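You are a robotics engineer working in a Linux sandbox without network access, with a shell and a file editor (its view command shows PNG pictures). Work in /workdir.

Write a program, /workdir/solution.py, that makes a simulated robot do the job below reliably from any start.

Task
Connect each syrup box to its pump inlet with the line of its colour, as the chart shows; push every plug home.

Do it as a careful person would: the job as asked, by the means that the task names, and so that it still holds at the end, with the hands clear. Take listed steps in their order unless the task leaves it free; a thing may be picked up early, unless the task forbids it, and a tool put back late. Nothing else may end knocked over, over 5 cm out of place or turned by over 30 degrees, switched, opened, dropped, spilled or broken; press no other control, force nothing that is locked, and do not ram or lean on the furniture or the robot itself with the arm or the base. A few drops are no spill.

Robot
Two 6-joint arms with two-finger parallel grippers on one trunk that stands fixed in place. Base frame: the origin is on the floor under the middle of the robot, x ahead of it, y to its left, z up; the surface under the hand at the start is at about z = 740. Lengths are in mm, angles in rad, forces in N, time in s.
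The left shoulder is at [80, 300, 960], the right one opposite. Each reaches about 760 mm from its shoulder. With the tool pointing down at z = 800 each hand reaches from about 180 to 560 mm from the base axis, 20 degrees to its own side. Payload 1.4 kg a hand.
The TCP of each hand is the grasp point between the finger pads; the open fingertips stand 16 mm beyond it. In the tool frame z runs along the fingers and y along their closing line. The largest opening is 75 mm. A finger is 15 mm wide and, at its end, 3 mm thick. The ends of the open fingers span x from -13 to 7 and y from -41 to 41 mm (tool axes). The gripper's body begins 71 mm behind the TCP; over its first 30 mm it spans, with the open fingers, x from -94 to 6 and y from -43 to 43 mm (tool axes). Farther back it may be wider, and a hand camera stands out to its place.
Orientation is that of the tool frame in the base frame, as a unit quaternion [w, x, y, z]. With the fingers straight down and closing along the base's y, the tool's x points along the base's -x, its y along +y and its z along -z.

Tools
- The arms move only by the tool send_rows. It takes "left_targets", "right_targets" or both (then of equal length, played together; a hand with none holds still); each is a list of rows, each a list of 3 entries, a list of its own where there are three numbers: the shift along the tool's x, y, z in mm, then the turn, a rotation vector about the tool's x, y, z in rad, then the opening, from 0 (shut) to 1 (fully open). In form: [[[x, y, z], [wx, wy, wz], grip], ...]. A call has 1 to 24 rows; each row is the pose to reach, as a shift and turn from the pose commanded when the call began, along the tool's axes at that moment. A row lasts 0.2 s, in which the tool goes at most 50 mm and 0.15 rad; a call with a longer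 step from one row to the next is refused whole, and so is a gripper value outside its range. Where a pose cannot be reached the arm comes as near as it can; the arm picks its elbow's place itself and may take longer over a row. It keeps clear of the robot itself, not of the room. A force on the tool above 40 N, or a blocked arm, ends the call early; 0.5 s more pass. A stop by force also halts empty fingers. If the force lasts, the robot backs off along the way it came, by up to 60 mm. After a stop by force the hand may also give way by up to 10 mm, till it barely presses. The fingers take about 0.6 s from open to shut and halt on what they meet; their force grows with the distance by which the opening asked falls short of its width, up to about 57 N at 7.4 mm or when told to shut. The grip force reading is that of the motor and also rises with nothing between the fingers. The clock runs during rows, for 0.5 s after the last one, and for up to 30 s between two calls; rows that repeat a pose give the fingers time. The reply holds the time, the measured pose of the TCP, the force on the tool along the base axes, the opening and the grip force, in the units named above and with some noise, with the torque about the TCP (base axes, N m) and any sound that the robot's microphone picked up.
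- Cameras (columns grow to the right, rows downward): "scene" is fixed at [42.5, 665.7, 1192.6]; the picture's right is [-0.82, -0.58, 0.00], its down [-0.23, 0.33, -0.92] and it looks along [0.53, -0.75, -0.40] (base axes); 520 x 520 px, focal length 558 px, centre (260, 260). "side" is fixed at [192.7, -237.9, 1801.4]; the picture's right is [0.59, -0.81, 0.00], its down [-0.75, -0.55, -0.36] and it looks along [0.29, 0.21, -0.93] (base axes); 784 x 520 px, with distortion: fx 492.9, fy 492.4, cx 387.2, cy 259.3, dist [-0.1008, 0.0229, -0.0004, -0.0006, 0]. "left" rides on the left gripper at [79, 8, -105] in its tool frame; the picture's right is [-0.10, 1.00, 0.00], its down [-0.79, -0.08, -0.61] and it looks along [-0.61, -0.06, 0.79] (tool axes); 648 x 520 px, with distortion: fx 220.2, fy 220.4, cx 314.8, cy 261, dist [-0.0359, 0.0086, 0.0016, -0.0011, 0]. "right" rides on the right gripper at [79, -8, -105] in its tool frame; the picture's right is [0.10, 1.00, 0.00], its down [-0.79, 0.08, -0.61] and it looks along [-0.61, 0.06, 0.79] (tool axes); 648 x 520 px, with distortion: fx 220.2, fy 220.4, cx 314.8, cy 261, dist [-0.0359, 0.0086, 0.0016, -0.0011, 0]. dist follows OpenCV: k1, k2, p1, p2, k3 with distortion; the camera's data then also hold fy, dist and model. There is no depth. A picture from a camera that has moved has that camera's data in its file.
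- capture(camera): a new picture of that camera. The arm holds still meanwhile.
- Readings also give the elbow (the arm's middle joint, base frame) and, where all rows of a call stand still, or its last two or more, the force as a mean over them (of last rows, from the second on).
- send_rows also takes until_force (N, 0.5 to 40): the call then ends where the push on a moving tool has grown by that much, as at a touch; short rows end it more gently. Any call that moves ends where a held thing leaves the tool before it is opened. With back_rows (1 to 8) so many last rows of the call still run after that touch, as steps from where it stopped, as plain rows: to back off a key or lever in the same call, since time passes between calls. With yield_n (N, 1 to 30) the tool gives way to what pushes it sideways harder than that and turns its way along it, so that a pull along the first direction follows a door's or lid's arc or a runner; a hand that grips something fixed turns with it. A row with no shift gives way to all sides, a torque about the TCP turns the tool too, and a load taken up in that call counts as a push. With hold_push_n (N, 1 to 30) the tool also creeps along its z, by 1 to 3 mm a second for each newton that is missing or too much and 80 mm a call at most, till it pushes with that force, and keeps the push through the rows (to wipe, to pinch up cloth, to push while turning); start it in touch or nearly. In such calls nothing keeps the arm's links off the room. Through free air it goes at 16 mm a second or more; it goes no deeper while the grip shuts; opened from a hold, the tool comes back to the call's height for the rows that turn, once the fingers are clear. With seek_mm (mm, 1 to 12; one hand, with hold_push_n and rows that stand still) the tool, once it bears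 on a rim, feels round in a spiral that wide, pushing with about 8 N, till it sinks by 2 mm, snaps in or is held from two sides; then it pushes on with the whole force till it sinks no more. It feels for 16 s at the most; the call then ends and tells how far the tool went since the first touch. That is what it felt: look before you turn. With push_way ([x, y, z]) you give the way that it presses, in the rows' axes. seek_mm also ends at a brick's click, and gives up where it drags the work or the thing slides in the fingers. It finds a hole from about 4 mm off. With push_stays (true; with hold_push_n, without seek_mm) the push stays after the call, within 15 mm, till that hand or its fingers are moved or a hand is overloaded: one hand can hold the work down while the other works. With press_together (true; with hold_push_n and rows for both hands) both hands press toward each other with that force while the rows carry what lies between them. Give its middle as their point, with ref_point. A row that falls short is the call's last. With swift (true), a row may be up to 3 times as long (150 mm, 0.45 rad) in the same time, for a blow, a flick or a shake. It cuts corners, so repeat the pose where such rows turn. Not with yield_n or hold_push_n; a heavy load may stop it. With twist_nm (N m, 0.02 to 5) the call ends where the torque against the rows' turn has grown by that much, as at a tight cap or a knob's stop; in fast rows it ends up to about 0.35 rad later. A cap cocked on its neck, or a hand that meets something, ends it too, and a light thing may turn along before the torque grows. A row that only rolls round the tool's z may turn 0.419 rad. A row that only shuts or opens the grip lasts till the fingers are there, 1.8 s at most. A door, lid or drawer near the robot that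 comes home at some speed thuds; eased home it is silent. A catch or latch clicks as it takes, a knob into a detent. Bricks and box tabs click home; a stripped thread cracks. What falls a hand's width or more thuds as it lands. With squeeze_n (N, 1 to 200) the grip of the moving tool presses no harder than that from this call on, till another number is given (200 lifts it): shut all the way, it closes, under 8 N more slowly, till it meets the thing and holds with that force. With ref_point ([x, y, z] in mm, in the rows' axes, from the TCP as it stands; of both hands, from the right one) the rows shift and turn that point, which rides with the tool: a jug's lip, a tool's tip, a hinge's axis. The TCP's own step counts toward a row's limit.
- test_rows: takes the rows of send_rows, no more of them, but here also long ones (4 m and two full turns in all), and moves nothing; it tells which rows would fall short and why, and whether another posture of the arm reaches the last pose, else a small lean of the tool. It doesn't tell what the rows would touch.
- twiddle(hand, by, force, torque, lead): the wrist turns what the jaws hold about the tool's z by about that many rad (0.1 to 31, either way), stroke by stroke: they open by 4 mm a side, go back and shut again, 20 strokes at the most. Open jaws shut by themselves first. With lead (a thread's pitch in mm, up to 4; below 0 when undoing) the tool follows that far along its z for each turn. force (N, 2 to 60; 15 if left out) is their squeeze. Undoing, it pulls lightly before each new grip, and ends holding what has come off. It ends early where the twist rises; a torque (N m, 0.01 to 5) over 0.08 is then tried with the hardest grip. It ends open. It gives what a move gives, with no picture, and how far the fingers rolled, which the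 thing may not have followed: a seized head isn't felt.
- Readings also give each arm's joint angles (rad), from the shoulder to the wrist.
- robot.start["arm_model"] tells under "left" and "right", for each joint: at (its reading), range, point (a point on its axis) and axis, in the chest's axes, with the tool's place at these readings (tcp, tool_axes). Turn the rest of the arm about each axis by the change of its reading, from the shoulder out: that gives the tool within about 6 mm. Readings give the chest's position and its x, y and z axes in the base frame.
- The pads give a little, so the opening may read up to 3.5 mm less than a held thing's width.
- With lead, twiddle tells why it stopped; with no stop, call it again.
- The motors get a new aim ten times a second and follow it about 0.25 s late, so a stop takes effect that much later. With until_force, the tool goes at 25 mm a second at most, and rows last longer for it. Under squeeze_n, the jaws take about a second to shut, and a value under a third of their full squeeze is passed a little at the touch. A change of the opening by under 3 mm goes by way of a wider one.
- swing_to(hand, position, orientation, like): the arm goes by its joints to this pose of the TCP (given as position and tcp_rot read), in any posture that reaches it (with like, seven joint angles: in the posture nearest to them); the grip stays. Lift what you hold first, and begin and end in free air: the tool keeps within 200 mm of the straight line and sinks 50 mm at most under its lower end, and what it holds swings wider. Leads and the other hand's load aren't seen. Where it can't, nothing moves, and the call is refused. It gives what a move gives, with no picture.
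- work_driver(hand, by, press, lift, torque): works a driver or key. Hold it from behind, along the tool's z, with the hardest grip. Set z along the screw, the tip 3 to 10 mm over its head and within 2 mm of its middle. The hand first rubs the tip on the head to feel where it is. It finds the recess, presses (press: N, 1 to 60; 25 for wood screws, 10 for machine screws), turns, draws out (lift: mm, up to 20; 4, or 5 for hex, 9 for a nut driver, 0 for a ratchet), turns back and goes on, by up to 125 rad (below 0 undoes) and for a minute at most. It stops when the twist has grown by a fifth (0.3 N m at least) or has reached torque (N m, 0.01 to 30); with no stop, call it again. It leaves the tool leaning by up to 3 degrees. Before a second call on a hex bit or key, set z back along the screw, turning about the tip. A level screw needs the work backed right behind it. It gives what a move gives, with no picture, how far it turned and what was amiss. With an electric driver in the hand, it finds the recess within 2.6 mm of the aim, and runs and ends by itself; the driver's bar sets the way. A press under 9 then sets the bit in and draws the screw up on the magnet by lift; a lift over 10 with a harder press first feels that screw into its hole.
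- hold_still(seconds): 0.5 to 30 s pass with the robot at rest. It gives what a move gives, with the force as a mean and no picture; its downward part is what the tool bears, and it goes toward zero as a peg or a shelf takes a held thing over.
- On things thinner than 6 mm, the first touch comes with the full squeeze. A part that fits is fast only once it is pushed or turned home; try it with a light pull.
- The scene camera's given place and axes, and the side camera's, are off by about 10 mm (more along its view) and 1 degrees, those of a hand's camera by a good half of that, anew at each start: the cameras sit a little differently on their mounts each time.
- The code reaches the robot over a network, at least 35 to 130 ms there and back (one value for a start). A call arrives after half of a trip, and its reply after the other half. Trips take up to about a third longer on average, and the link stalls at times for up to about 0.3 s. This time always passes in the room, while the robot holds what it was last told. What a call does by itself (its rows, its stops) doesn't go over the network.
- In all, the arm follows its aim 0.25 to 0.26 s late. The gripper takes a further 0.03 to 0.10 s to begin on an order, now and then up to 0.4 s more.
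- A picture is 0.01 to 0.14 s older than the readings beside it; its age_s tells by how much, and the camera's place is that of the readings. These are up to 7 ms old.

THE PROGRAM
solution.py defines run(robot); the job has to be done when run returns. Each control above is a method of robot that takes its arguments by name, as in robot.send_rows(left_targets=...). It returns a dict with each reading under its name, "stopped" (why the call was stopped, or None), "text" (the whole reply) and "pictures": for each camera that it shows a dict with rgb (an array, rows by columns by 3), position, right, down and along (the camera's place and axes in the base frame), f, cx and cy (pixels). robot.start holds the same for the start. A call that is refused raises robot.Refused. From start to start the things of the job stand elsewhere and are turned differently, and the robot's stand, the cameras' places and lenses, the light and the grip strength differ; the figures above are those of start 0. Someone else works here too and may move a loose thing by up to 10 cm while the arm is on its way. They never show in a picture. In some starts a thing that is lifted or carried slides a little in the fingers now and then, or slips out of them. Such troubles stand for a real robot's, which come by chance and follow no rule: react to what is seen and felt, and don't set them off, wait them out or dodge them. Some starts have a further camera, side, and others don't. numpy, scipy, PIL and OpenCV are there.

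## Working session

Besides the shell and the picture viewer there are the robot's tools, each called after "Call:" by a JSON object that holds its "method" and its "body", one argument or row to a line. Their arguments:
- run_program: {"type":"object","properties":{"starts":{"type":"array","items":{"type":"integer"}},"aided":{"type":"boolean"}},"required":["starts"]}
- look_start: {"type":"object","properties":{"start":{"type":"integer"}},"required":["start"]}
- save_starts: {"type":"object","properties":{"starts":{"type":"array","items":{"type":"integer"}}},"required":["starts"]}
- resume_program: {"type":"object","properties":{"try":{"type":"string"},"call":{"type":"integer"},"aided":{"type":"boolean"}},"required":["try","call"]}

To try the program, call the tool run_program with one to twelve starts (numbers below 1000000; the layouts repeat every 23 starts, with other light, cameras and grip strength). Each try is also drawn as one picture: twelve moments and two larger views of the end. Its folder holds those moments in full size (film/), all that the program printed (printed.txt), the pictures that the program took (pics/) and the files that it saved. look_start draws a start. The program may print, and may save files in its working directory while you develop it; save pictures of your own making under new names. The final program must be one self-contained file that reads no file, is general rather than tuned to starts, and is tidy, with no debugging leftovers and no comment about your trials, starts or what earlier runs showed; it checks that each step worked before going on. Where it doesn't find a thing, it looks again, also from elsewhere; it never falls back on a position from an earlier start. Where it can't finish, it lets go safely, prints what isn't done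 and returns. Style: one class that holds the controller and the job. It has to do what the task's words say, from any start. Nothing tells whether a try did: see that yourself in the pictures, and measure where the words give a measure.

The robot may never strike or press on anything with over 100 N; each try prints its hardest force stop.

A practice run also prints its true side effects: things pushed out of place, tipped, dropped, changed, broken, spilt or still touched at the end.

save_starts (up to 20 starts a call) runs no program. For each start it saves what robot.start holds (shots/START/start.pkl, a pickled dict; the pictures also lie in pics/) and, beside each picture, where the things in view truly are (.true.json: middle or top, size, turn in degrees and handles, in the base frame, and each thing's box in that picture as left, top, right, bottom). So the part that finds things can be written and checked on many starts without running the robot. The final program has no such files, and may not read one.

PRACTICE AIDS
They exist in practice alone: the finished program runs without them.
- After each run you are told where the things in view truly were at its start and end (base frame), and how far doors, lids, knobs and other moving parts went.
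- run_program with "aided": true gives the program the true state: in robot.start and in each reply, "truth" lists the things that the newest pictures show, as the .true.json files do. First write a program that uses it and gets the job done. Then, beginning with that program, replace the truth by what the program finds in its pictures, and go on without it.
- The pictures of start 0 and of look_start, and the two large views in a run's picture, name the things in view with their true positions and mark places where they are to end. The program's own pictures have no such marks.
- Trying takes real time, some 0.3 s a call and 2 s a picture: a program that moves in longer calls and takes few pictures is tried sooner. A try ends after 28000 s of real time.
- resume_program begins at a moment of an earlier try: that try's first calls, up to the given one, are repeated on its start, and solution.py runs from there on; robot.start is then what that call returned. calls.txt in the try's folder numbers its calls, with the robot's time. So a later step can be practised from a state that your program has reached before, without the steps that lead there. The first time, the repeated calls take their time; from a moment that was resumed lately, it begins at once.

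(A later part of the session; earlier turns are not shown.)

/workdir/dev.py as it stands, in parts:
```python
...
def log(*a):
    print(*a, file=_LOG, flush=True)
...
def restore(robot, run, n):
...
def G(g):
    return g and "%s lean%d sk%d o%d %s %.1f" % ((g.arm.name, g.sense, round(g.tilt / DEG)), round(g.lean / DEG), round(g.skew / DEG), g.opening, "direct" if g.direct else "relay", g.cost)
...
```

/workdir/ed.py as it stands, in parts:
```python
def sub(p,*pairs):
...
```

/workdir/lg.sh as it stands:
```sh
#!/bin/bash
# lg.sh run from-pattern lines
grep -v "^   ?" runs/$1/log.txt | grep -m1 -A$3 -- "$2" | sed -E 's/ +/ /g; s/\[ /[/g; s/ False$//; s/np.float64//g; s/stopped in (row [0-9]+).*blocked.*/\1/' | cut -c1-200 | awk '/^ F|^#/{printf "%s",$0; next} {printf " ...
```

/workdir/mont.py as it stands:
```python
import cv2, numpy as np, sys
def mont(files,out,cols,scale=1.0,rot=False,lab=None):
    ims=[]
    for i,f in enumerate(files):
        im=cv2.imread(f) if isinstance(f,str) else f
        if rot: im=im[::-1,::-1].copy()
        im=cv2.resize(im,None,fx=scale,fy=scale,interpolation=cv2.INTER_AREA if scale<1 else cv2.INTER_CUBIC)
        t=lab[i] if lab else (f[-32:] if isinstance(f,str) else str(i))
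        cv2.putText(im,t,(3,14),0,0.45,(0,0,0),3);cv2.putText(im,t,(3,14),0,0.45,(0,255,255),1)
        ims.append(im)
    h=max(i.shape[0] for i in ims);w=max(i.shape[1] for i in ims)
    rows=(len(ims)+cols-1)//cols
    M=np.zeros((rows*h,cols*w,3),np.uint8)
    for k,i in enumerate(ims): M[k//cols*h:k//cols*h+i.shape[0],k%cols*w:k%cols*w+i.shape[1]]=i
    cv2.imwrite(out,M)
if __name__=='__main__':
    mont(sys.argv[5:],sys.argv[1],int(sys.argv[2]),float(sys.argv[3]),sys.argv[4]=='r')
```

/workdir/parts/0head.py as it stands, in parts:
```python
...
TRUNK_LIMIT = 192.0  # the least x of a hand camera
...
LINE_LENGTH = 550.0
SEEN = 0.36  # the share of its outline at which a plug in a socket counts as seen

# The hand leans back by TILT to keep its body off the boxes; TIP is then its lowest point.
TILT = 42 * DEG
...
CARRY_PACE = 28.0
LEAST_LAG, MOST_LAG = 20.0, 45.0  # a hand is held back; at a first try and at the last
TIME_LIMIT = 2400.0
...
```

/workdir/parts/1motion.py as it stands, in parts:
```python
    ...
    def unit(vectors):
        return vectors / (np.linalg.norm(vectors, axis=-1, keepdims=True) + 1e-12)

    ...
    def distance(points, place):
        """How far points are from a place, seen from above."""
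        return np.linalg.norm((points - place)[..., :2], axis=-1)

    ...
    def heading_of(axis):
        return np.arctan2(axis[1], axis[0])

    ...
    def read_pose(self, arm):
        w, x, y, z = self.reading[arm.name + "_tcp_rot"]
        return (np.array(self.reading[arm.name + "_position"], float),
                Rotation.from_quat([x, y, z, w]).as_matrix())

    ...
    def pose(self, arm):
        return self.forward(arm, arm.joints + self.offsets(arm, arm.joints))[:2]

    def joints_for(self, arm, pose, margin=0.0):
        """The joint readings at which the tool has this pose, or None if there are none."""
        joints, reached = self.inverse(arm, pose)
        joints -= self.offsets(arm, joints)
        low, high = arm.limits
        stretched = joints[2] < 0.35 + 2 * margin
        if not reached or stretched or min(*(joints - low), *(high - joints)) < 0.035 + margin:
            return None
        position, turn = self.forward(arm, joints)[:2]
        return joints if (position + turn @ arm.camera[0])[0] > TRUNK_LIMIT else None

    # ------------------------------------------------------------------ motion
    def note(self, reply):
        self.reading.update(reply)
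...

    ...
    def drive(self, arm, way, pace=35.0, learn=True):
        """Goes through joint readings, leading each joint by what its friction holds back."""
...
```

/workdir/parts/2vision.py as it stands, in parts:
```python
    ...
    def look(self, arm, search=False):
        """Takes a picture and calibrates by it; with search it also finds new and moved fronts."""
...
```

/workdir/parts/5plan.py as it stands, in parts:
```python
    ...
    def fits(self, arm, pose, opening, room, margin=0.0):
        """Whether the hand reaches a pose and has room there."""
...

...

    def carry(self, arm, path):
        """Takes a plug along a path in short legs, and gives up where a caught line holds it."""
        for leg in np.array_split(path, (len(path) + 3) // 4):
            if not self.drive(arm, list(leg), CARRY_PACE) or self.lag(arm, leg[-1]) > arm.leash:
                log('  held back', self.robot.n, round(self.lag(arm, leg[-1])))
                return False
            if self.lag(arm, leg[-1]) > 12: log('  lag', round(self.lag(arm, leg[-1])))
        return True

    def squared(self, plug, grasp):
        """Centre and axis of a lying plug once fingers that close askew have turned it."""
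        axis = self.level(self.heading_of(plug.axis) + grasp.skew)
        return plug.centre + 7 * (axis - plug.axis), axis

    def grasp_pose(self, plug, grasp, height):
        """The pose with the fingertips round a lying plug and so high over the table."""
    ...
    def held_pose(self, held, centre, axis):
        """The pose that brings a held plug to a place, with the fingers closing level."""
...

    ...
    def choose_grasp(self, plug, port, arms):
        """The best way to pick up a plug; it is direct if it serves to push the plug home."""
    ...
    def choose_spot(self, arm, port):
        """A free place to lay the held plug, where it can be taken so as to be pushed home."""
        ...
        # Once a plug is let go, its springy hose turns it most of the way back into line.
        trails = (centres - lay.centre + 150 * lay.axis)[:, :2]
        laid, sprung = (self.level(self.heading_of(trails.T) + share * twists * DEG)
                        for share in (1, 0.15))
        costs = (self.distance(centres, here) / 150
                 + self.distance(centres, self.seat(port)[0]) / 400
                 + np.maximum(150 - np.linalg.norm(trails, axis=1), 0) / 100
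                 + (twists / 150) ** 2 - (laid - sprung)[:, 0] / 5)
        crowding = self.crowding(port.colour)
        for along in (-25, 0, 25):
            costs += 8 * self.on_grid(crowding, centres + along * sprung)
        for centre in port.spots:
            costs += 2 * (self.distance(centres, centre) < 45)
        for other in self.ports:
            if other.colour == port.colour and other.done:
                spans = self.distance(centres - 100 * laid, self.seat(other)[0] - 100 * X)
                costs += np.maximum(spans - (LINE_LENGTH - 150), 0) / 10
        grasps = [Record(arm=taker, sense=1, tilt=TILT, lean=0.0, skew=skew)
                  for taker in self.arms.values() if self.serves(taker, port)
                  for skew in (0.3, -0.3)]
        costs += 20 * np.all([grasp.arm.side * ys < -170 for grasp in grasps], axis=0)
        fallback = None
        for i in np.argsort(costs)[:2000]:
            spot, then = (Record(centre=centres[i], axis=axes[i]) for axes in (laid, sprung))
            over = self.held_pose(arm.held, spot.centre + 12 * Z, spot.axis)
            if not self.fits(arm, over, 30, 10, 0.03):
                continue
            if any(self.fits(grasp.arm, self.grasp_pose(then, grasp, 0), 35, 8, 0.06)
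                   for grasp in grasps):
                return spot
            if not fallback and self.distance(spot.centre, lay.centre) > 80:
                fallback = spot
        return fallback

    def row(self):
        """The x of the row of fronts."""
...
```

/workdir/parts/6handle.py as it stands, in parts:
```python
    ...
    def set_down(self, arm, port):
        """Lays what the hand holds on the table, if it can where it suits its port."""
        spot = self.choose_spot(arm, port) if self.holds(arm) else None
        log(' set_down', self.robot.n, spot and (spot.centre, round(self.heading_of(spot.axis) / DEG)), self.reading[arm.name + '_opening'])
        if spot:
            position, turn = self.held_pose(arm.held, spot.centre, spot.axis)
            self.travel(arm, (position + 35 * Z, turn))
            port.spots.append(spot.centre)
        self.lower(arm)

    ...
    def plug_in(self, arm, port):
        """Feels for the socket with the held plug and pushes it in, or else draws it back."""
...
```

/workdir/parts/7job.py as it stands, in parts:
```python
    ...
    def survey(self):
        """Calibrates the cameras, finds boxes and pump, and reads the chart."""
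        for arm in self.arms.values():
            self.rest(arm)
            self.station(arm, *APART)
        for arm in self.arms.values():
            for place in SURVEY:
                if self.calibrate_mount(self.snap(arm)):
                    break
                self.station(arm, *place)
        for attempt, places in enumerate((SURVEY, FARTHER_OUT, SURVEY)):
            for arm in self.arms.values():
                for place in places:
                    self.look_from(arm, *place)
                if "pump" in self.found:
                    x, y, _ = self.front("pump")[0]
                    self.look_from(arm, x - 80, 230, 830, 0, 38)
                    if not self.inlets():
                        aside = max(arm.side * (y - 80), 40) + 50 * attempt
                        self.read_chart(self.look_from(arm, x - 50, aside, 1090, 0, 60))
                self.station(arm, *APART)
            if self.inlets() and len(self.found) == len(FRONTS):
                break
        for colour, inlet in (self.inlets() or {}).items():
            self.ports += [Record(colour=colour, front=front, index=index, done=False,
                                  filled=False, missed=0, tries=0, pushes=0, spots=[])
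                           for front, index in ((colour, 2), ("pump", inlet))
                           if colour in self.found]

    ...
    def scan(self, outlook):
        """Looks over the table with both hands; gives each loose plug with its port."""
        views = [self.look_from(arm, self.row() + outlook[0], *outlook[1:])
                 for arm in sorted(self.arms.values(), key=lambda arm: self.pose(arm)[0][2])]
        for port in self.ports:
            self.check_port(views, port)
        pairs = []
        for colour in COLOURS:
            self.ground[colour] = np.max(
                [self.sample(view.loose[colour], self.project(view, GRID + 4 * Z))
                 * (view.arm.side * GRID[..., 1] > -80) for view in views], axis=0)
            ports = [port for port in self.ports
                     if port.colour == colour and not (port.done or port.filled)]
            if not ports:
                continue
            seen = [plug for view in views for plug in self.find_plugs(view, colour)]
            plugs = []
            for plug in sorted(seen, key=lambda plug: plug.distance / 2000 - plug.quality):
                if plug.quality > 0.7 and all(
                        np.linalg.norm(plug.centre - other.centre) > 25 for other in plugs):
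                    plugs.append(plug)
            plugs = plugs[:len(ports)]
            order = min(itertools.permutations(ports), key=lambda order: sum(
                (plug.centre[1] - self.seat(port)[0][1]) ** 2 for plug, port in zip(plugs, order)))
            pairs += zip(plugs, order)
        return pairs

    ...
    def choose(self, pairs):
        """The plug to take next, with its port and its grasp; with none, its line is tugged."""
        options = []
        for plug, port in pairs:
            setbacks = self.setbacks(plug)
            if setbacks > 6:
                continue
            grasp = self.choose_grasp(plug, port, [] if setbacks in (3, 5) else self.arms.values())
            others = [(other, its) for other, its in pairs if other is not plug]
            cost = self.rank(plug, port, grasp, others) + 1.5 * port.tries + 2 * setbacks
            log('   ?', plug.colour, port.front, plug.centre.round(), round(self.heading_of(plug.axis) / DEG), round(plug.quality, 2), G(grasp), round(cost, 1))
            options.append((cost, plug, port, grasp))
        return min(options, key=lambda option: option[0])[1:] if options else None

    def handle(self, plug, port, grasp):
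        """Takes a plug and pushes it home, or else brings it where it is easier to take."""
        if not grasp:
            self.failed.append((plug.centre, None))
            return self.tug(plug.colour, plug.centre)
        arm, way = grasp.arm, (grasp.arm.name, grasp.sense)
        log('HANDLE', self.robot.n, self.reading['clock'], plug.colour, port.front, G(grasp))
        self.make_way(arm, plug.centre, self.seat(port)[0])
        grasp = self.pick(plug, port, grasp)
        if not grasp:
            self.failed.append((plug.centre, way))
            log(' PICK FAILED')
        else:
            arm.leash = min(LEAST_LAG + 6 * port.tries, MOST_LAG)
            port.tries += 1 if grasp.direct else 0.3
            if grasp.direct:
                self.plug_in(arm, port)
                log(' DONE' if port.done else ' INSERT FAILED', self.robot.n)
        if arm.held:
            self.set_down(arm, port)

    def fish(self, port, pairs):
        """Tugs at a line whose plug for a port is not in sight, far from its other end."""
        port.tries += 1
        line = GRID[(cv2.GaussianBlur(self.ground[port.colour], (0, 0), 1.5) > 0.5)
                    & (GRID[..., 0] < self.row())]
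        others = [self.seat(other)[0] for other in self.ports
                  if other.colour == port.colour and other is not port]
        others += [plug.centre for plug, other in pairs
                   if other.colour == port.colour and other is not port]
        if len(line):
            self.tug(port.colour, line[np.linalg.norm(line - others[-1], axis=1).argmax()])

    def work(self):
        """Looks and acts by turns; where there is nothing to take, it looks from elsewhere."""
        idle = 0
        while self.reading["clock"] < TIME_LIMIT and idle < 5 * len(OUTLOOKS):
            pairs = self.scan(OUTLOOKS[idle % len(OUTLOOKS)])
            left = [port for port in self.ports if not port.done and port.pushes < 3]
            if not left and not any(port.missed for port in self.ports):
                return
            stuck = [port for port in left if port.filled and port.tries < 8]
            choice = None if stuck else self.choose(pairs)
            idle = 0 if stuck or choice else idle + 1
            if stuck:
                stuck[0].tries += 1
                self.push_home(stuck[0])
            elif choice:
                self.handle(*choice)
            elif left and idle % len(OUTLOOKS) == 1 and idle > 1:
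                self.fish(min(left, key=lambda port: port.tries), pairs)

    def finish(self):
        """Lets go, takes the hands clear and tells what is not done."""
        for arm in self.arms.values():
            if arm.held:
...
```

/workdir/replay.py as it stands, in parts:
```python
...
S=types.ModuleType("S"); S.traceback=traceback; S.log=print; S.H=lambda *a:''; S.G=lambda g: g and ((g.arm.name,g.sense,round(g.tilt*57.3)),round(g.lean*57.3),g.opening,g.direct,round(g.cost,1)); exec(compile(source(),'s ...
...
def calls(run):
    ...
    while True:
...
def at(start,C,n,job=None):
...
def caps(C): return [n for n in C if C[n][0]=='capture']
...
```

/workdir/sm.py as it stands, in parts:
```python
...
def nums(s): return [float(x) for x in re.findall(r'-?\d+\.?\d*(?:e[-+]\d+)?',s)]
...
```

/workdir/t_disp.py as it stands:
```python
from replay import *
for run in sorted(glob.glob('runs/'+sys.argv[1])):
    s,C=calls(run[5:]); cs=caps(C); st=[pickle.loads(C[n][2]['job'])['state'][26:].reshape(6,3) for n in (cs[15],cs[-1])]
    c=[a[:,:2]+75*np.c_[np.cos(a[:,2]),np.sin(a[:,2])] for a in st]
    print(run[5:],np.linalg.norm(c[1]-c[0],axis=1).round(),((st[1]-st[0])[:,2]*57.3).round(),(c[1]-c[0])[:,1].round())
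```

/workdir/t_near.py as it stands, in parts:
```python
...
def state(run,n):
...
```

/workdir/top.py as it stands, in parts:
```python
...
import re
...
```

```bash
cd /workdir && cat > t_rel.py <<'E'
import glob,numpy as np,re
from sm import nums
for run in sorted(glob.glob('runs/019*')+glob.glob('runs/02[03-9]*')):
    H=[];cur={}
    for l in open(run+'/log.txt'):
        t=l.split()
        if not t: continue
        if t[0].startswith('[[') : F=np.array(nums(l)[:18]).reshape(6,3)
        if t[0]=='?': cur[t[1],t[2]]=[int(x) for x in nums(l)[:4]]
        if t[0]=='HANDLE': H.append(dict(n=t[1],k=(t[3],t[4]),g=' '.join(t[5:]),at=cur.get((t[3],t[4])),sd=None,res='')); cur={}
        if t[0]=='set_down': H[-1]['sd']=[int(x) for x in nums(l)[1:5]]
        if t[0] in('DONE','INSERT','PICK') or t[0]=='held': H[-1]['res']+=t[0]+' '
    for i,h in enumerate(H):
        if 'relay' in h['g'] and h['sd']:
            nx=[x for x in H[i+1:] if x['k']==h['k']][:1]
            print(run[5:],h['n'],h['k'],'pump',F[5,:2],h['g'][:22],h['at'][:2],h['at'][3],'->',h['sd'][:2],h['sd'][3:],h['res'],'|',nx and (nx[0]['at'],nx[0]['g'][:18],nx[0]['res']))
E
python3 t_rel.py
```

```text
019_start32 440 ('red', 'red') pump [542.  19.] ('right', 1, 25) lean0 [357, 149] 118 -> [413, 180] [63]  | ([411, 183, 749, 68], "('left', 1, 40) le", 'DONE ')
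019_start37 168 ('blue', 'pump') pump [560. -30.] ('left', -1, 25) lean0 [351, 201] 78 -> [366, 200] [57]  | ([350, 204, 749, 67], "('left', -1, 25) l", '')
019_start37 185 ('green', 'pump') pump [560. -30.] ('left', 1, 10) lean0  [466, 277] 106 -> [367, 100] [-137]  | ([437, 170, 749, -47], "('left', 1, 25) le", '')
019_start37 210 ('green', 'pump') pump [560. -30.] ('left', 1, 25) lean0  [437, 170] -47 -> [387, -160] [-53]  | ([359, -112, 749, -66], "('right', 1, 40) l", 'INSERT ')
019_start37 316 ('blue', 'pump') pump [560. -30.] ('left', -1, 25) lean0 [350, 204] 67 -> [407, 160] [54]  | ([407, 160, 749, 41], "('left', 1, 40) le", 'DONE ')
019_start37 503 ('red', 'red') pump [560. -30.] ('right', 1, 25) lean0 [418, -20] 89 -> [430, 120] [57]  | ([412, 125, 749, 83], "('left', 1, 40) le", 'DONE ')
019_start38 383 ('green', 'green') pump [503. 106.] ('left', 1, 25) lean0  [325, -122] -111 -> [351, -200] [-50]  | ([355, -195, 749, -84], "('right', 1, 40) l", 'DONE ')
019_start39 215 ('red', 'pump') pump [542. 127.] ('right', 1, 25) lean0 [426, -252] -85 -> [470, -160] [-33]  | ([470, -166, 749, -18], "('left', 1, 40) le", 'DONE ')
019_start39 423 ('orange', 'orange') pump [542. 127.] ('left', 1, 25) lean0  [420, -98] -109 -> [455, -120] [-65]  | ([458, -124, 749, -91], "('right', 1, 40) l", 'DONE ')
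019_start42 340 ('red', 'red') pump [558.  -0.] ('right', 1, 25) lean0 [420, 42] 112 -> [444, 140] [54]  | ([437, 125, 749, 92], "('left', 1, 40) le", 'DONE ')
019_start64 410 ('red', 'red') pump [485.  10.] ('right', 1, 25) lean0 [306, 8] 80 -> [325, 120] [36]  | ([317, 108, 749, 80], "('left', 1, 40) le", 'DONE held held ')
020_start110 369 ('green', 'green') pump [477.   5.] ('left', 1, 25) lean0  [265, -100] -86 -> [286, -200] [-53]  | ([283, -200, 749, -78], "('right', 1, 40) l", 'DONE ')
020_start51 241 ('red', 'red') pump [500.  14.] ('right', 1, 25) lean0 [300, 62] 136 -> [390, 140] [49]  | ([352, 127, 749, 97], "('left', 1, 40) le", 'DONE ')
020_start51 376 ('yellow', 'yellow') pump [500.  14.] ('left', 1, 10) lean-2 [460, 366] 98 -> [371, 360] [84]  | ([368, 378, 749, 115], "('left', 1, 40) le", 'DONE ')
020_start58 65 ('yellow', 'yellow') pump [501. -23.] ('left', 1, 10) lean-1 [450, 129] 116 -> [392, 280] [69]  | ([391, 276, 749, 30], "('left', 1, 40) le", 'DONE ')
020_start60 184 ('blue', 'pump') pump [560. -29.] ('left', -1, 25) lean0 [353, 210] 91 -> [367, 220] [70]  | ([346, 212, 749, 67], "('left', -1, 25) l", '')
020_start60 201 ('green', 'pump') pump [560. -29.] ('left', 1, 25) lean0  [458, 271] 85 -> [487, 160] [-2]  | ([478, 144, 749, -23], "('right', 1, 40) l", 'INSERT ')
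020_start60 353 ('blue', 'pump') pump [560. -29.] ('left', -1, 25) lean0 [346, 212] 67 -> [366, 280] [84]  | ([366, 280, 749, 84], "('left', 1, 40) le", 'DONE ')
020_start60 407 ('green', 'pump') pump [560. -29.] ('left', 1, 25) lean0  [372, 220] 81 -> [367, 160] [48]  | ([362, 175, 749, 59], "('right', 1, 40) l", 'DONE ')
020_start60 509 ('green', 'green') pump [560. -29.] ('right', -1, 25) lean [372, -267] -139 -> [407, -340] [-84]  | ([408, -331, 749, -118], "('right', 1, 40) l", 'DONE ')
020_start60 561 ('orange', 'orange') pump [560. -29.] ('right', -1, 25) lean [459, -274] -110 -> [410, -340] [-85]  | ([402, -377, 749, -116], "('right', 1, 40) l", 'DONE ')
020_start63 354 ('orange', 'orange') pump [549. 100.] ('right', -1, 25) lean [462, -221] -122 -> [416, -340] [-87]  | ([411, -330, 749, -92], "('right', 1, 40) l", 'DONE ')
020_start68 351 ('green', 'green') pump [497. 166.] ('left', 1, 25) lean0  [302, -54] -111 -> [366, -140] [-58]  | ([369, -141, 749, -73], "('right', 1, 40) l", 'INSERT ')
020_start69 253 ('green', 'pump') pump [542. -37.] ('left', 1, 25) lean0  [435, 313] 90 -> [452, -40] [-55]  | ([464, 11, 749, -79], "('right', 1, 40) l", '')
020_start69 361 ('orange', 'orange') pump [542. -37.] ('right', 1, 25) lean0 [428, -311] -138 -> [413, -360] [-84]  | ([407, -367, 749, -112], "('right', 1, 40) l", 'DONE ')
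020_start69 413 ('green', 'green') pump [542. -37.] ('right', 1, 10) lean1 [498, -274] -90 -> [453, -360] [-71]  | ([440, -344, 749, -92], "('right', 1, 40) l", 'DONE ')
020_start72 167 ('green', 'pump') pump [557. -47.] ('left', 1, 25) lean0  [407, 242] 75 -> [459, 160] [20]  | ([458, 166, 749, 31], "('right', 1, 40) l", 'INSERT ')
020_start72 311 ('red', 'red') pump [557. -47.] ('right', 1, 25) lean0 [387, 124] 109 -> [420, 140] [50]  | ([421, 157, 749, 82], "('left', 1, 40) le", 'DONE ')
020_start73 247 ('red', 'red') pump [498.  11.] ('right', 1, 25) lean0 [318, 157] 112 -> [365, 200] [64]  | ([356, 183, 749, 85], "('left', 1, 40) le", 'DONE ')
020_start87 256 ('red', 'red') pump [476.   5.] ('right', 1, 25) lean0 [321, 125] 97 -> [346, 140] [51]  | ([349, 137, 749, 83], "('left', 1, 40) le", 'INSERT ')
020_start87 447 ('green', 'green') pump [476.   5.] ('left', 1, 25) lean0  [260, -142] -97 -> [366, -120] [-41]  | ([366, -128, 749, -42], "('right', 1, 40) l", 'DONE ')
020_start87 504 ('red', 'red') pump [476.   5.] ('right', 1, 25) lean0 [259, -9] 74 -> [306, 80] [39]  | ([306, 82, 749, 53], "('left', 1, 40) le", 'DONE ')
023_start47 222 ('red', 'pump') pump [531. 160.] ('right', 1, 25) lean0 [373, -266] -93 -> [422, -160] [-34]  | ([425, -169, 749, -9], "('left', 1, 42) le", 'DONE ')
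023_start48 231 ('red', 'red') pump [554.  13.] ('right', 1, 25) lean0 [348, 110] 134 -> [422, 180] [67]  | ([349, 107, 749, 134], "('right', 1, 25) l", 'held ')
023_start48 247 ('red', 'red') pump [554.  13.] ('right', 1, 25) lean0 [349, 107] 134 -> [462, -120] [-54] held  | ([481, -40, 749, -25], "('left', 1, 42) le", 'held INSERT held ')
023_start48 557 ('red', 'red') pump [554.  13.] ('left', -1, 25) lean3 [494, 133] 78 -> [418, 240] [55] held  | ([381, -18, 749, -120], "('left', 1, 42) le", 'PICK ')
023_start55 213 ('red', 'red') pump [542.  18.] ('left', -1, 25) lean0 [362, 169] 143 -> [433, 280] [88]  | ([441, 244, 749, 99], "('left', 1, 42) le", 'DONE ')
023_start61 135 ('yellow', 'yellow') pump [504. 107.] ('left', 1, 10) lean-2 [472, 272] 108 -> [351, 360] [80]  | ([357, 379, 749, 65], "('left', 1, 42) le", 'DONE ')
023_start62 365 ('orange', 'orange') pump [544. 130.] ('left', 1, 25) lean0  [422, -98] -110 -> [456, -140] [-51]  | ([450, -151, 749, -85], "('right', 1, 42) l", 'DONE ')
023_start65 307 ('red', 'red') pump [560.   2.] ('right', 1, 25) lean0 [423, 65] 124 -> [424, -160] [-85]  | ([424, -144, 749, -57], "('left', 1, 42) le", 'DONE ')
023_start66 361 ('orange', 'orange') pump [553. 114.] ('right', -1, 25) lean [423, -178] -120 -> [461, -220] [-72]  | ([468, -229, 749, -92], "('right', 1, 42) l", 'DONE ')
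023_start67 329 ('yellow', 'yellow') pump [492.  65.] ('left', 1, 10) lean-2 [469, 343] 101 -> [423, 420] [63]  | ([423, 422, 749, 71], "('left', 1, 42) le", 'DONE ')
```

```bash
cd /workdir && python3 sm.py '019*' | grep -E "^==|lag|held" | cut -c1-220 | grep -B1 -E "lag|held" | grep -v "^--" | cut -c1-200; python3 sm.py '020*' | grep -E "^==|lag|held" | cut -c1-220 | grep -B1 -E "lag|held" | grep -v "^--"| cut -c1-200; python3 t_disp.py '02[03]*'; cat e12.py
```

```text
== runs/019_start64 
345 gre>B r 1 40 0.0 L w16.3 |P358 .20! OK TUG 381 yellow [428.69 64.94 748.93] (array([356., -90., 740.]), 'left', 0.4, 0) hose -6 0.75 width 3.4 [-85.6 -55.09 -3.15] held back 0.3333333333333333 [14
429 red>B l 1 40 sk-26 o39 0.9 L w16.5 |P442 a-15,-2 a-12,-1 .1 .19! OK TUG 475 yellow [436.79 44.77 748.83] (array([358., -32., 740.]), 'left', 0.4, 0) hose -4 0.8 width 9.2 [-83.89 -0. -0. ] held ba
== runs/020_start110  blu>P ora>P yel>P red>P gre>P
388 gre>B r 1 40 lean-10 sk13 o35 0.8 L h22.0 w16.4 lag 13 lag 14 |P402 a9,-3 . .19! OK END 642.5 [] ;
== runs/020_start58  yel>P
149 red>P r 1 40 lean-10 0.3 L w16.7 lag 13 lag 13 |P161 a-11,-5 H(0,0,4) .4 .3 .4 .3 .3 .2 .3 .3 .3 .3 INSERT FAILED 231 SD231[372,-280,749,-64,16] ; ora>P blu>B red>P ora>B gre>B yel>B
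== runs/020_start69  blu>P yel>P ora>P yel>B red>P blu>B
234 red>B l 1 40 0.0 L h10.0 w16.4^ held back 244 20 INSERT FAILED 244 SD244[413,300,749,42,16] lag 20 held back 246 29 ;
430 gre>B r 1 40 0.0 L h10.0 w16.1^ lag 16 |P443 a10,-2 .16! OK END 745.9 [] ;
== runs/020_start72  blu>P yel>P red>P ora>P
404 gre>B r 1 40 lean20 sk13 o35 1.1 L w16.3 lag 16 |P416 H(0,-5,0) .3 .3 .3 .3 .3 .3 .11! OK END 730.8 [] ;
020_start110 [7. 2. 3. 3. 9. 3.] [-0.  0. -0.  0. -0.  0.] [-2. -2. -3. -2. -4. -2.]
020_start51 [24.  3.  1.  1.  2.  2.] [-1. -1. -0. -0. -0. -0.] [-0. -1. -1. -1. -1. -2.]
020_start57 [18.  3.  3.  3.  2.  3.] [ 0. -0. -0. -0.  0. -0.] [-2. -3. -3. -3. -2. -3.]
020_start58 [11.  2.  1.  1.  2.  1.] [-1. -0. -0.  0. -0.  0.] [-1. -2. -1. -1. -2. -1.]
020_start59 [1. 1. 1. 1. 0. 1.] [-0.  0. -0. -0.  1. -0.] [-1. -1. -1. -1.  0. -1.]
020_start60 [ 1.  1.  1.  1. 14.  1.] [-0. -0.  0.  0. -1. -0.] [-1. -1. -0. -0.  2. -1.]
020_start63 [24.  3.  3.  4. 11.  3.] [ 0. -0. -0. -0.  0. -0.] [-7. -3. -3. -4. -4. -3.]
020_start68 [1. 1. 0. 0. 2. 1.] [-1.  0. -0.  0.  0. -0.] [-1. -1. -0.  0. -1. -1.]
020_start69 [20. 14.  2.  2.  1.  1.] [ 0. -8.  0.  0. -0.  0.] [ 2. 11.  1.  1.  1.  1.]
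020_start72 [20.  1.  0.  0.  1.  1.] [ 1. -0. -1. -0. -1. -0.] [ 1.  0. -0.  0. -0. -0.]
020_start73 [21. 20.  1.  2.  2.  1.] [ 0. -1.  0.  0. -2. -0.] [3. 1. 1. 2. 0. 0.]
020_start87 [8. 4. 3. 3. 8. 3.] [-0.  0. -0. -0. -0.  0.] [-4. -4. -3. -3. -5. -3.]
023_start47 [4. 4. 6. 2. 6. 4.] [-0.  0.  7.  0.  0.  2.] [ 3.  4. -4.  2.  4.  0.]
023_start48 [17. 26.  1.  2. 18. 28.] [ -6.  -7.  -0.  -0.  -1. -13.] [11. 25. -1. -1. -1.  9.]
023_start52 [1. 1. 2. 2. 2. 2.] [ 0.  0. -0.  0. -0.  0.] [ 0. -0. -0.  1.  0.  0.]
023_start53 [1. 1. 2. 1. 2. 2.] [-0.  0.  0. -1. -0.  0.] [ 0.  1.  1. -0.  0.  1.]
023_start54 [ 2.  2.  2.  3. 25.  2.] [ 0.  0.  0.  0. -2.  0.] [2. 2. 2. 2. 8. 1.]
023_start55 [7. 1. 0. 1. 2. 0.] [-0. -0. -0.  0. -0. -0.] [ 3. -0. -0.  0.  1. -0.]
023_start61 [5. 4. 5. 6. 5. 4.] [-0. -0. -1. -1. -0. -0.] [-4. -4. -5. -5. -3. -4.]
023_start62 [ 3.  1.  2.  2. 14.  5.] [-0. -0. -0. -0. -1. -0.] [ 0.  0. -0.  0. -0. -3.]
023_start65 [24. 11.  3.  3.  3.  4.] [-0. -1. -1. -0. -1. -0.] [-1. -2. -3. -2. -2. -3.]
023_start66 [19.  2.  2.  3. 21.  2.] [-0. -0. -0. -0.  0.  0.] [ 3. -2. -2. -2. -3. -1.]
023_start67 [ 3.  2.  1.  1. 13.  2.] [-0.  0. -0. -0. -0. -0.] [-1. -1. -1. -1. -1. -1.]
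023_start79 [23.  1.  1.  1.  1.  1.] [ 1.  0.  0.  0. -0. -0.] [-1.  0.  0.  0. -0. -1.]
def run(robot):
    run,n,col=('016_start13',41,'blue') if robot.start['clock']<200 else ('016_start18',251,'orange')
    r,j=restore(robot,run,n)
    port=[p for p in j.ports if p.colour==col and p.front==col][0]
    try:
        if n==41: j.plug_in(j.arms['right'],port)
        else: j.push_home(port)
        log('DONE',port.done)
        global TIME_LIMIT
        TIME_LIMIT=j.reading['clock']+(60 if n==41 else 110)
        j.work()
    except Exception: log(traceback.format_exc())
```

```bash
cd /workdir && ./lg.sh 023_start61 "TUG 623" 6; cat > /tmp/q.py <<'E'
from replay import *
s,C=calls('023_start61')
m=[k for k in caps(C) if 623<k<634]; print(m,[(k,C[k][0]) for k in range(623,636)])
j,arm=at(s,C,m[0]); j.look(arm)
for k in range(m[0],m[0]+4):
    j.note(C[k][2]); P,R=j.pose(arm); print(k,P,arm.joints,(j.read_pose(arm)[0]+j.read_pose(arm)[1]@arm.camera[0]),j.joints_for(arm,(P+20*S.Z,R)))
print(arm.limits)
E
python3 /tmp/q.py; python3 replay.py 023_start61 340 348
```

```text
TUG 623 green [235.11 30.79 749.04] (array([256., 104., 740.]), 'left', 0.0, 0)
 hose -2 0.79
 width 3.9 [135.92 0. 0. ]
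 held back 0.0 [0. 0. -20.]
HANDLE 638 1009.1 green green ('left', -1, -5) lean0 sk-26 o39 relay 6.0
 look_for 641 1.0 []
 PICK FAILED
[626, 632] [(623, 'capture'), (624, 'send_rows'), (625, 'send_rows'), (626, 'capture'), (627, 'send_rows'), (628, 'send_rows'), (629, 'send_rows'), (630, 'send_rows'), (631, 'send_rows'), (632, 'capture'), (633, 'send_rows'), (634, 'capture'), (635, 'send_rows')]
626 [263.04 103.13 828.79] [0.7  0.36 2.03 0.79 1.53 0.28] [192.21 151.08 940.16] [0.7  0.32 2.   0.87 1.53 0.28]
627 [260.95 104.18 755.08] [0.7  0.55 2.12 0.52 1.52 0.27] [191.33 153.07 867.24] None
628 [260.88 105.12 754.96] [0.7  0.55 2.12 0.52 1.52 0.27] [191.45 153.93 867.28] None
629 [260.47 101.41 755.44] [0.7  0.55 2.12 0.52 1.5  0.27] [191.51 152.2  867.23] None
[[-2.58 -1.54  0.03 -1.54  0.03 -2.06]
 [ 3.02  2.06  3.05  1.54  3.11  2.06]]
```

View /workdir/tmp/a.jpg

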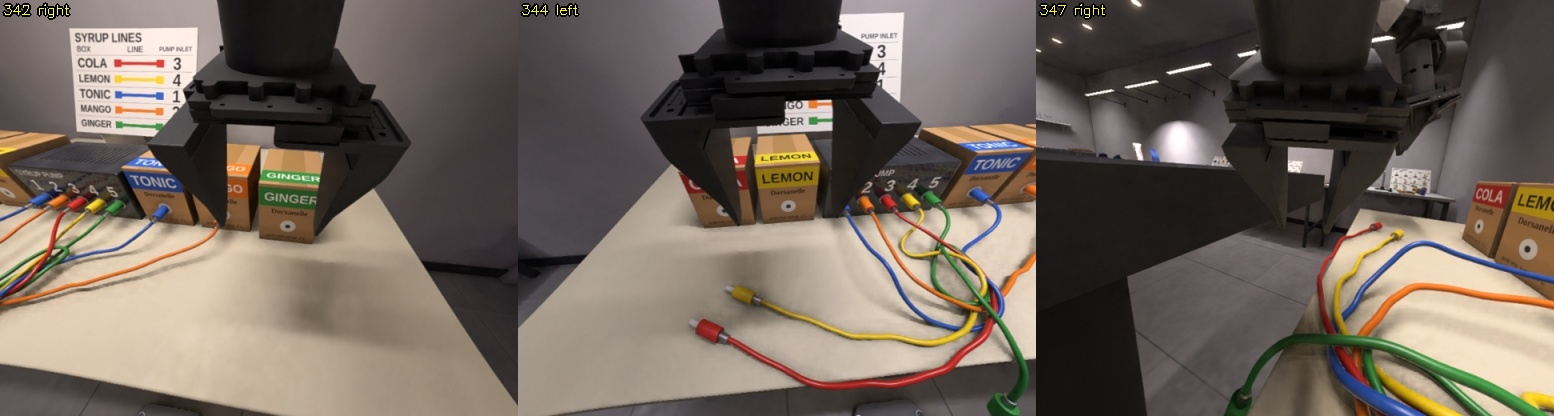

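```bash
cd /workdir && cat ed.py && cat > /tmp/p.py <<'E'
from ed import sub
sub('1motion.py',
'''        return joints if (position + turn @ arm.camera[0])[0] > TRUNK_LIMIT else None
''','''        camera = position + turn @ arm.camera[0]
        return joints if camera[0] > TRUNK_LIMIT + 150 * margin else None
''')
sub('5plan.py',
('    def carry(self','    def squared('),
'''    def carry(self, arm, path):
        """Takes a plug along a path in short legs, and gives up where a caught line holds it."""
        lag = 0
        while path and lag < arm.leash:
            count = 3 if lag < 12 else 1
            leg, path = path[:count], path[count:]
            if not self.drive(arm, leg, CARRY_PACE):
                return False
            lag = self.lag(arm, leg[-1])
            if lag > 12: log('  lag', round(lag))
        if lag >= arm.leash: log('  held back', self.robot.n, round(lag))
        return lag < arm.leash

''',
'''        crowding = self.crowding(port.colour)
''','''        if port.front != "pump":  # laid beyond the pump, a line winds round the others
            seat = self.seat(port)[0][1]
            costs += np.maximum(np.abs(ys - seat) - abs(here[1] - seat) - 60, 0) / 25
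        crowding = self.crowding(port.colour)
''',
'''            over = self.held_pose(arm.held, spot.centre + 12 * Z, spot.axis)
            if not self.fits(arm, over, 30, 10, 0.03):
                continue
''','''            position, turn = self.held_pose(arm.held, spot.centre, spot.axis)
            if not all(self.fits(arm, (position + up * Z, turn), 30, 10, 0.02) for up in (12, 35)):
                continue
''')
sub('0head.py','LEAST_LAG, MOST_LAG = 20.0, 45.0','LEAST_LAG, MOST_LAG = 24.0, 45.0')
E
python3 /tmp/p.py; grep -n "def carry" -A16 parts/5plan.py; cat > t_sp2.py <<'E'
from t_near import *
import re
S.log=lambda *a:None
cases=[('023_start48',231),('023_start65',307),('019_start32',440),('019_start37',503),('019_start38',383),('019_start39',423),('019_start42',340),('020_start51',241),('020_start51',376),('020_start58',65),('020_start60',509),('020_start60',561),('020_start63',354),('020_start69',361),('020_start72',311),('020_start73',247),('020_start87',256),('023_start55',213),('023_start61',135),('023_start62',365),('023_start66',361),('023_start67',329)]
for r,n in cases:
    col=re.search(r'^HANDLE %d \S+ (\w+)'%n,open('runs/%s/log.txt'%r).read(),re.M).group(1)
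    j,pairs=state(r,n); j.failed=[]
    plug,port=[(a,b) for a,b in pairs if b.front==col][0]; port.spots=[]
    g=j.choose_grasp(plug,port,j.arms.values()); arm=g.arm
    P,R=j.grasp_pose(plug,g,0); cc,ax=j.squared(plug,g); arm.held=S.Record(colour=col,lay=plug,centre=(cc-P)@R*[1,0,1],axis=j.unit(ax@R*[1,0,1])); arm.joints=j.joints_for(arm,(P+50*S.Z,R))
    o=[];t=time.time()
    for _ in range(2):
        sp=j.choose_spot(arm,port)
        if not sp: o.append(None); break
        port.spots.append(sp.centre); tr=sp.centre-plug.centre+150*plug.axis
        o.append([*sp.centre[:2].astype(int).tolist(),round(j.heading_of(sp.axis)/S.DEG),round(j.heading_of(tr)/S.DEG)])
    print(r,n,col,S.G(g),plug.centre[:2].round(),round(j.heading_of(plug.axis)/S.DEG),'seat',round(j.seat(port)[0][1]),o,'%.1fs'%((time.time()-t)/2),flush=True)
E
python3 t_sp2.py
```

```text
def sub(p,*pairs):
    p='/workdir/parts/'+p; s=open(p).read()
    for a,b in zip(pairs[::2],pairs[1::2]):
        if isinstance(a,tuple):
            i=s.index(a[0]); k=s.index(a[1],i) if a[1] else len(s); s=s[:i]+b+s[k:]
        else:
            assert s.count(a)==1,(s.count(a),a); s=s.replace(a,b)
    open(p,'w').write(s)
65:    def carry(self, arm, path):
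66-        """Takes a plug along a path in short legs, and gives up where a caught line holds it."""
67-        lag = 0
68-        while path and lag < arm.leash:
69-            count = 3 if lag < 12 else 1
70-            leg, path = path[:count], path[count:]
71-            if not self.drive(arm, leg, CARRY_PACE):
72-                return False
73-            lag = self.lag(arm, leg[-1])
74-            if lag > 12: log('  lag', round(lag))
75-        if lag >= arm.leash: log('  held back', self.robot.n, round(lag))
76-        return lag < arm.leash
77-
78-    def squared(self, plug, grasp):
79-        """Centre and axis of a lying plug once fingers that close askew have turned it."""
80-        axis = self.level(self.heading_of(plug.axis) + grasp.skew)
81-        return plug.centre + 7 * (axis - plug.axis), axis
023_start48 231 red (('right', 1, 25), 0, 33, False, np.float64(3.5)) [348. 110.] 134 seat 335 [[442, 160, 48, 93], [442, 160, 48, 93]] 1.1s
023_start65 307 red (('right', 1, 25), 0, 33, False, np.float64(3.5)) [423.  65.] 124 seat 326 [[424, -160, -84, -129], [424, -160, -84, -129]] 5.5s
019_start32 440 red (('right', 1, 25), 0, 33, False, np.float64(3.5)) [357. 149.] 118 seat 338 [[433, 160, 42, 87], [433, 160, 42, 87]] 1.4s
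019_start37 503 red (('right', 1, 25), 0, 33, False, np.float64(3.5)) [418. -20.] 89 seat 292 [[430, 120, 57, 87], [410, 180, 61, 91]] 0.2s
019_start38 383 green (('left', 1, 25), 0, 33, False, np.float64(3.5)) [ 325. -122.] -111 seat -346 [[371, -200, -62, -92], [411, -120, -31, -76]] 0.4s
019_start39 423 orange (('left', 1, 25), 0, 33, False, np.float64(3.5)) [420. -98.] -109 seat -193 [[455, -120, -50, -95], [455, -120, -50, -95]] 0.8s
019_start42 340 red (('right', 1, 25), 0, 33, False, np.float64(3.5)) [420.  42.] 112 seat 326 [[444, 140, 53, 98], [444, 140, 53, 98]] 1.3s
020_start51 241 red (('right', 1, 25), 0, 33, False, np.float64(3.5)) [300.  62.] 136 seat 340 [[390, 160, 50, 95], [390, 160, 50, 95]] 1.1s
020_start51 376 yellow (('left', 1, 10), -20, 33, False, np.float64(4.0)) [460. 366.] 98 seat 210 [[371, 360, 83, 128], [391, 420, 69, 114]] 0.3s
020_start58 65 yellow (('left', 1, 10), -10, 39, False, np.float64(4.5)) [450. 129.] 116 seat 176 [[392, 320, 81, 111], [332, 340, 88, 118]] 1.0s
020_start60 509 green (('right', -1, 25), 0, 33, False, np.float64(4.0)) [ 372. -267.] -139 seat -487 [[407, -340, -84, -114], [367, -380, -89, -119]] 0.2s
020_start60 561 orange (('right', 1, 42), 0, 39, True, np.float64(0.9)) [ 459. -274.] -110 seat -353 [[410, -340, -86, -116], [430, -400, -77, -107]] 0.2s
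020_start63 354 orange (('right', -1, 25), 0, 33, False, np.float64(4.0)) [ 462. -221.] -122 seat -224 [[416, -340, -87, -117], [416, -340, -87, -117]] 3.4s
020_start69 361 orange (('right', 1, 25), 0, 39, False, np.float64(3.9)) [ 428. -311.] -138 seat -358 [[412, -380, -97, -127], [472, -440, -76, -106]] 0.7s
020_start72 311 red (('right', 1, 25), 0, 33, False, np.float64(3.5)) [387. 124.] 109 seat 278 [[420, 160, 50, 95], [420, 160, 50, 95]] 0.7s
020_start73 247 red (('left', -1, 25), 0, 33, False, np.float64(4.0)) [318. 157.] 112 seat 341 [[365, 220, 63, 93], [345, 280, 81, 96]] 0.6s
020_start87 256 red (('right', 1, 25), 0, 33, False, np.float64(3.5)) [321. 125.] 97 seat 325 [[346, 180, 58, 88], [346, 180, 58, 88]] 0.8s
023_start55 213 red (('left', -1, 25), 0, 33, False, np.float64(4.0)) [362. 169.] 143 seat 339 [[433, 280, 88, 103], [393, 320, 80, 110]] 1.5s
023_start61 135 yellow (('left', 1, 10), -20, 33, False, np.float64(4.0)) [472. 272.] 108 seat 303 [[351, 380, 79, 124], [451, 440, 87, 102]] 0.9s
023_start62 365 orange (('left', 1, 25), 0, 33, False, np.float64(3.5)) [422. -98.] -110 seat -193 [[456, -140, -65, -95], [456, -140, -65, -95]] 0.7s
023_start66 361 orange (('right', -1, 25), 0, 33, False, np.float64(4.0)) [ 423. -178.] -120 seat -211 [[461, -240, -71, -101], [401, -300, -81, -111]] 0.7s
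023_start67 329 yellow (('left', 1, 10), -20, 26, False, np.float64(4.5)) [469. 343.] 101 seat 262 [[363, 380, 96, 126], [423, 420, 63, 108]] 0.8s
```

```bash
cd /workdir && cat > /tmp/p.py <<'E'
from ed import sub
sub('5plan.py',
'''        fallback = None
        for i in np.argsort(costs)[:2000]:
''','''        halfway, limit = None, np.inf
        for i in np.argsort(costs)[:2000]:
            if costs[i] > limit:
                break
''',
'''            if not fallback and self.distance(spot.centre, lay.centre) > 80:
                fallback = spot
        return fallback
''','''            if not halfway and self.distance(spot.centre, lay.centre) > 100:
                halfway, limit = spot, costs[i] + 4
        return halfway
''')
E
python3 /tmp/p.py; sed -i 's/^for r,n in cases:/for r,n in cases[:int(sys.argv[1])]:/; s/range(2):/range(3):/' t_sp2.py; python3 t_sp2.py 8
```

```text
023_start48 231 red (('right', 1, 25), 0, 33, False, np.float64(3.5)) [348. 110.] 134 seat 335 [[442, 160, 48, 93], [442, 160, 48, 93], [462, 100, 38, 83]] 1.6s
023_start65 307 red (('right', 1, 25), 0, 33, False, np.float64(3.5)) [423.  65.] 124 seat 326 [[384, 160, 89, 119], [384, 160, 89, 119], [384, 160, 89, 119]] 5.5s
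019_start32 440 red (('right', 1, 25), 0, 33, False, np.float64(3.5)) [357. 149.] 118 seat 338 [[433, 160, 42, 87], [433, 160, 42, 87], [453, 100, 27, 72]] 1.8s
019_start37 503 red (('right', 1, 25), 0, 33, False, np.float64(3.5)) [418. -20.] 89 seat 292 [[430, 120, 57, 87], [410, 180, 61, 91], [430, 120, 57, 87]] 0.9s
019_start38 383 green (('left', 1, 25), 0, 33, False, np.float64(3.5)) [ 325. -122.] -111 seat -346 [[371, -200, -62, -92], [411, -120, -31, -76], [411, -60, -37, -67]] 0.6s
019_start39 423 orange (('left', 1, 25), 0, 33, False, np.float64(3.5)) [420. -98.] -109 seat -193 [[455, -120, -50, -95], [455, -120, -50, -95], [455, -120, -50, -95]] 2.1s
019_start42 340 red (('right', 1, 25), 0, 33, False, np.float64(3.5)) [420.  42.] 112 seat 326 [[444, 140, 53, 98], [444, 140, 53, 98], [444, 140, 53, 98]] 2.8s
020_start51 241 red (('right', 1, 25), 0, 33, False, np.float64(3.5)) [300.  62.] 136 seat 340 [[390, 160, 50, 95], [390, 160, 50, 95], [330, 160, 81, 111]] 1.6s
```

```bash
cd /workdir && cat > /tmp/p.py <<'E'
from ed import sub
sub('0head.py',
'''SEEN = 0.36  # the share of its outline at which a plug in a socket counts as seen
''','''SEEN = 0.36  # the share of its outline at which a plug in a socket counts as seen
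LIKELY, SURE = 0.7, 1.0  # qualities of a lying plug's match
''')
sub('7job.py',
'plug.quality > 0.7 and','plug.quality > LIKELY and',
'''                                  filled=False, missed=0, tries=0, pushes=0, spots=[])''',
'''                                  filled=False, missed=0, tries=0, guesses=0, pushes=0, spots=[])''',
'''            grasp = self.choose_grasp(plug, port, [] if setbacks in (3, 5) else self.arms.values())
''','''            hanging = plug.quality < SURE and self.row() - plug.centre[0] > 245
            arms = [] if hanging or setbacks in (3, 5) else self.arms.values()
            grasp = self.choose_grasp(plug, port, arms)
''',
('''        if not grasp:
            self.failed.append((plug.centre, way))''','''        if arm.held:
            self.set_down'''),
'''        if not grasp: log(' PICK FAILED')
        if not (grasp and grasp.direct):
            self.failed.append((plug.centre, way))
        if grasp:
            arm.leash = min(LEAST_LAG + 5 * port.tries, MOST_LAG)
            port.tries += 1 if grasp.direct else 0.3
            if grasp.direct:
                self.plug_in(arm, port)
                log(' DONE' if port.done else ' INSERT FAILED', self.robot.n)
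''',
'''            elif choice:
                self.handle(*choice)
''','''            elif choice:
                plug, port, grasp = choice
                port.guesses += plug.quality < SURE
                if plug.quality < SURE and port.guesses % 4 == 0:
                    self.fish(port, pairs)
                else:
                    self.handle(plug, port, grasp)
''',
'''"""Tugs at a line whose plug for a port is not in sight, far from its other end."""''',
'''"""Tugs at a line whose plug for a port is not found, far from its other end."""''')
E
python3 /tmp/p.py; cat > e14.py <<'E'
def run(robot):
    r,j=restore(robot,'023_start61',344)
    for p in j.ports: p.guesses=0
    try:
        global TIME_LIMIT
        TIME_LIMIT=j.reading['clock']+330
        j.work()
    except Exception: log(traceback.format_exc())
    log('END',j.reading['clock'],[(p.colour,p.front) for p in j.ports if not p.done])
E
./mk.sh e14.py; python3 t_mock.py 2>&1 | tail -3; grep -n "^ *34[2-5]" runs/023_start61/calls.txt | cut -c1-120
```

```text
HANDLE 72 165.39999999999978 yellow yellow push_home
  at 0.0 [-2.    0.02  0.  ]
[np.True_, np.True_][np.True_, np.True_][np.True_, np.True_][np.True_, np.True_][np.True_, np.True_]Not done: red line not home in the red socket; red line not home in the pump socket; yellow line not home in the yellow socket; yellow line not home in the pump socket; blue line not home in the blue socket; blue line not home in the pump socket; orange line not home in the orange socket; orange line not home in the pump socket; green line not home in the green socket; green line not home in the pump socket
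342:342 505.8 s capture
343:343 507.4 s send_rows
344:344 507.4 s capture
345:345 510.1 s send_rows
```

Call:
{"method": "resume_program", "body": {
  "try": "023_start61",
  "call": 344
}}

```text
start 61: the program ran to its end; ended at 857 s after 222 calls; force stops 1, the hardest at 40 N; side effects: none; picture: runs/024_start61/film.png
truly, at the start (base frame, mm): red line middle [312.0, 140.0, 745.0]; red plug middle [303.0, 440.0, 749.0], turned 176.0 degrees; red plug middle [364.0, -156.0, 749.0], turned 7.0 degrees; yellow line middle [472.0, -41.0, 745.0]; yellow plug middle [468.0, 260.0, 749.0], turned 0.0 degrees; yellow plug middle [449.0, -340.0, 749.0], turned 171.0 degrees; blue line middle [354.0, 143.0, 744.0]; blue plug middle [395.0, 441.0, 749.0], turned -10.0 degrees; blue plug middle [294.0, -151.0, 749.0], turned 174.0 degrees; orange line middle [456.0, 95.0, 744.0]; orange plug middle [453.0, 397.0, 749.0], turned 180.0 degrees; orange plug middle [484.0, -205.0, 749.0], turned 4.0 degrees; green line middle [298.0, 45.0, 745.0]; green plug middle [278.0, 346.0, 749.0], turned 6.0 degrees; green plug middle [327.0, -255.0, 749.0], turned -178.0 degrees; syrup pump unit middle [570.0, 112.0, 800.0], turned -90.0 degrees
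truly, at the end (base frame, mm): red line middle [359.0, 232.0, 768.0]; red plug middle [483.0, 435.0, 785.0], turned 90.0 degrees; red plug middle [483.0, 112.0, 785.0], turned 90.0 degrees; yellow line middle [345.0, 164.0, 758.0]; yellow plug middle [483.0, 310.0, 785.0], turned 90.0 degrees; yellow plug middle [483.0, 66.0, 785.0], turned 92.0 degrees; blue line middle [358.0, 108.0, 768.0]; blue plug middle [483.0, 205.0, 785.0], turned -89.0 degrees; blue plug middle [483.0, -85.0, 785.0], turned -91.0 degrees; orange line middle [354.0, -18.0, 760.0]; orange plug middle [483.0, 158.0, 785.0], turned 90.0 degrees; orange plug middle [483.0, -210.0, 785.0], turned 90.0 degrees; green line middle [333.0, 71.0, 765.0]; green plug middle [483.0, 21.0, 785.0], turned -71.0 degrees; green plug middle [211.0, 126.0, 663.0], turned -41.0 degrees; syrup pump unit middle [571.0, 112.0, 800.0], turned -90.0 degrees
```

```bash
cd /workdir; python3 sm.py '024*'; grep "? green" runs/024_start61/log.txt; python3 top.py 024_start61 344 600
```

```text
== runs/024_start61 
348 yel>B l 1 42 0.0 L <F40> w16.5 |P363 .14! OK ;
382 gre>B r 1 42 0.0 L PICK FAILED ; red>B
422 gre>B r 1 42 2.5 L h10.0 w7.7^ PICK FAILED ;
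436 gre>B r 1 42 2.5 L-none(439) h10.0 w4.3^ PICK FAILED TUG 454 green [230. 120. 740.] (array([240., 74., 740.]), 'left', 0.0, 0) hose 12 0.67 TUG 470 green [231.83 19.42 749.04] (array([262., 86., 740.]), 'right', 0.0, 0) hose -9 0.78 <#475 ~ right hand out of reach, approached as far as the arm> ;
486 gre>B r 1 42 0.0 L PICK FAILED ;
493 gre>B r 1 42 2.5 L PICK FAILED TUG 500 green [224. 166. 740.] (array([236., 114., 740.]), 'left', 0.0, 0) hose 12 0.51 ;
511 gre>B r -1 25 relay 4.0 L-none(514) h10.0 w4.4^ PICK FAILED TUG 529 green [367.57 75.96 748.95] (array([354., -4., 740.]), 'left', 0.0, 0) hose 0 0.0 TUG 541 green [232.55 26.01 749.04] (array([238., 72., 740.]), 'left', 0.0, 0) hose 0 0.0 TUG 553 green [234. 130. 740.] (array([302., 90., 740.]), 'left', 0.0, 0) hose -6 0.84 width 3.9 [127.19 0. 0. ] held back 0.75 [-18.7 1.53 1.56] END 856.6 [('green', 'green')] ;
   ? green green [369.  55. 749.] -162 0.75 ('right', -1, 25) lean0 sk0 o33 relay 4.0 3.4
   ? green green [388.  67. 749.] 40 0.87 ('right', 1, 42) lean0 sk0 o33 direct 0.0 0.0
   ? green green [389.  67. 749.] 43 0.87 ('right', 1, 42) lean0 sk0 o33 direct 2.5 4.5
   ? green green [379.  74. 749.] 28 0.9 ('right', 1, 42) lean0 sk0 o33 direct 2.5 4.3
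   ? green green [368.  59. 749.] -4 0.8 ('right', 1, 42) lean0 sk0 o33 direct 2.5 4.5
   ? green green [233.  23. 749.] -99 0.84 None 3.2
   ? green green [232.  19. 749.] -98 0.79 None 5.0
   ? green green [399.  20. 749.] -39 0.71 ('right', 1, 42) lean0 sk0 o33 direct 0.0 2.0
   ? green green [398.  20. 749.] -40 0.71 ('right', 1, 42) lean0 sk0 o33 direct 2.5 6.5
   ? green green [398.  21. 749.] -41 0.74 ('left', 1, 25) lean0 sk0 o33 relay 3.5 9.4
   ? green green [362.  64. 749.] 132 0.7 ('right', -1, 25) lean0 sk0 o33 relay 4.0 13.0
   ? green green [368.  76. 749.] 29 0.83 None 20.0
   ? green green [233.  26. 749.] -97 0.8 None 8.4
   ? green green [233.  26. 749.] -96 0.8 None 10.4
```

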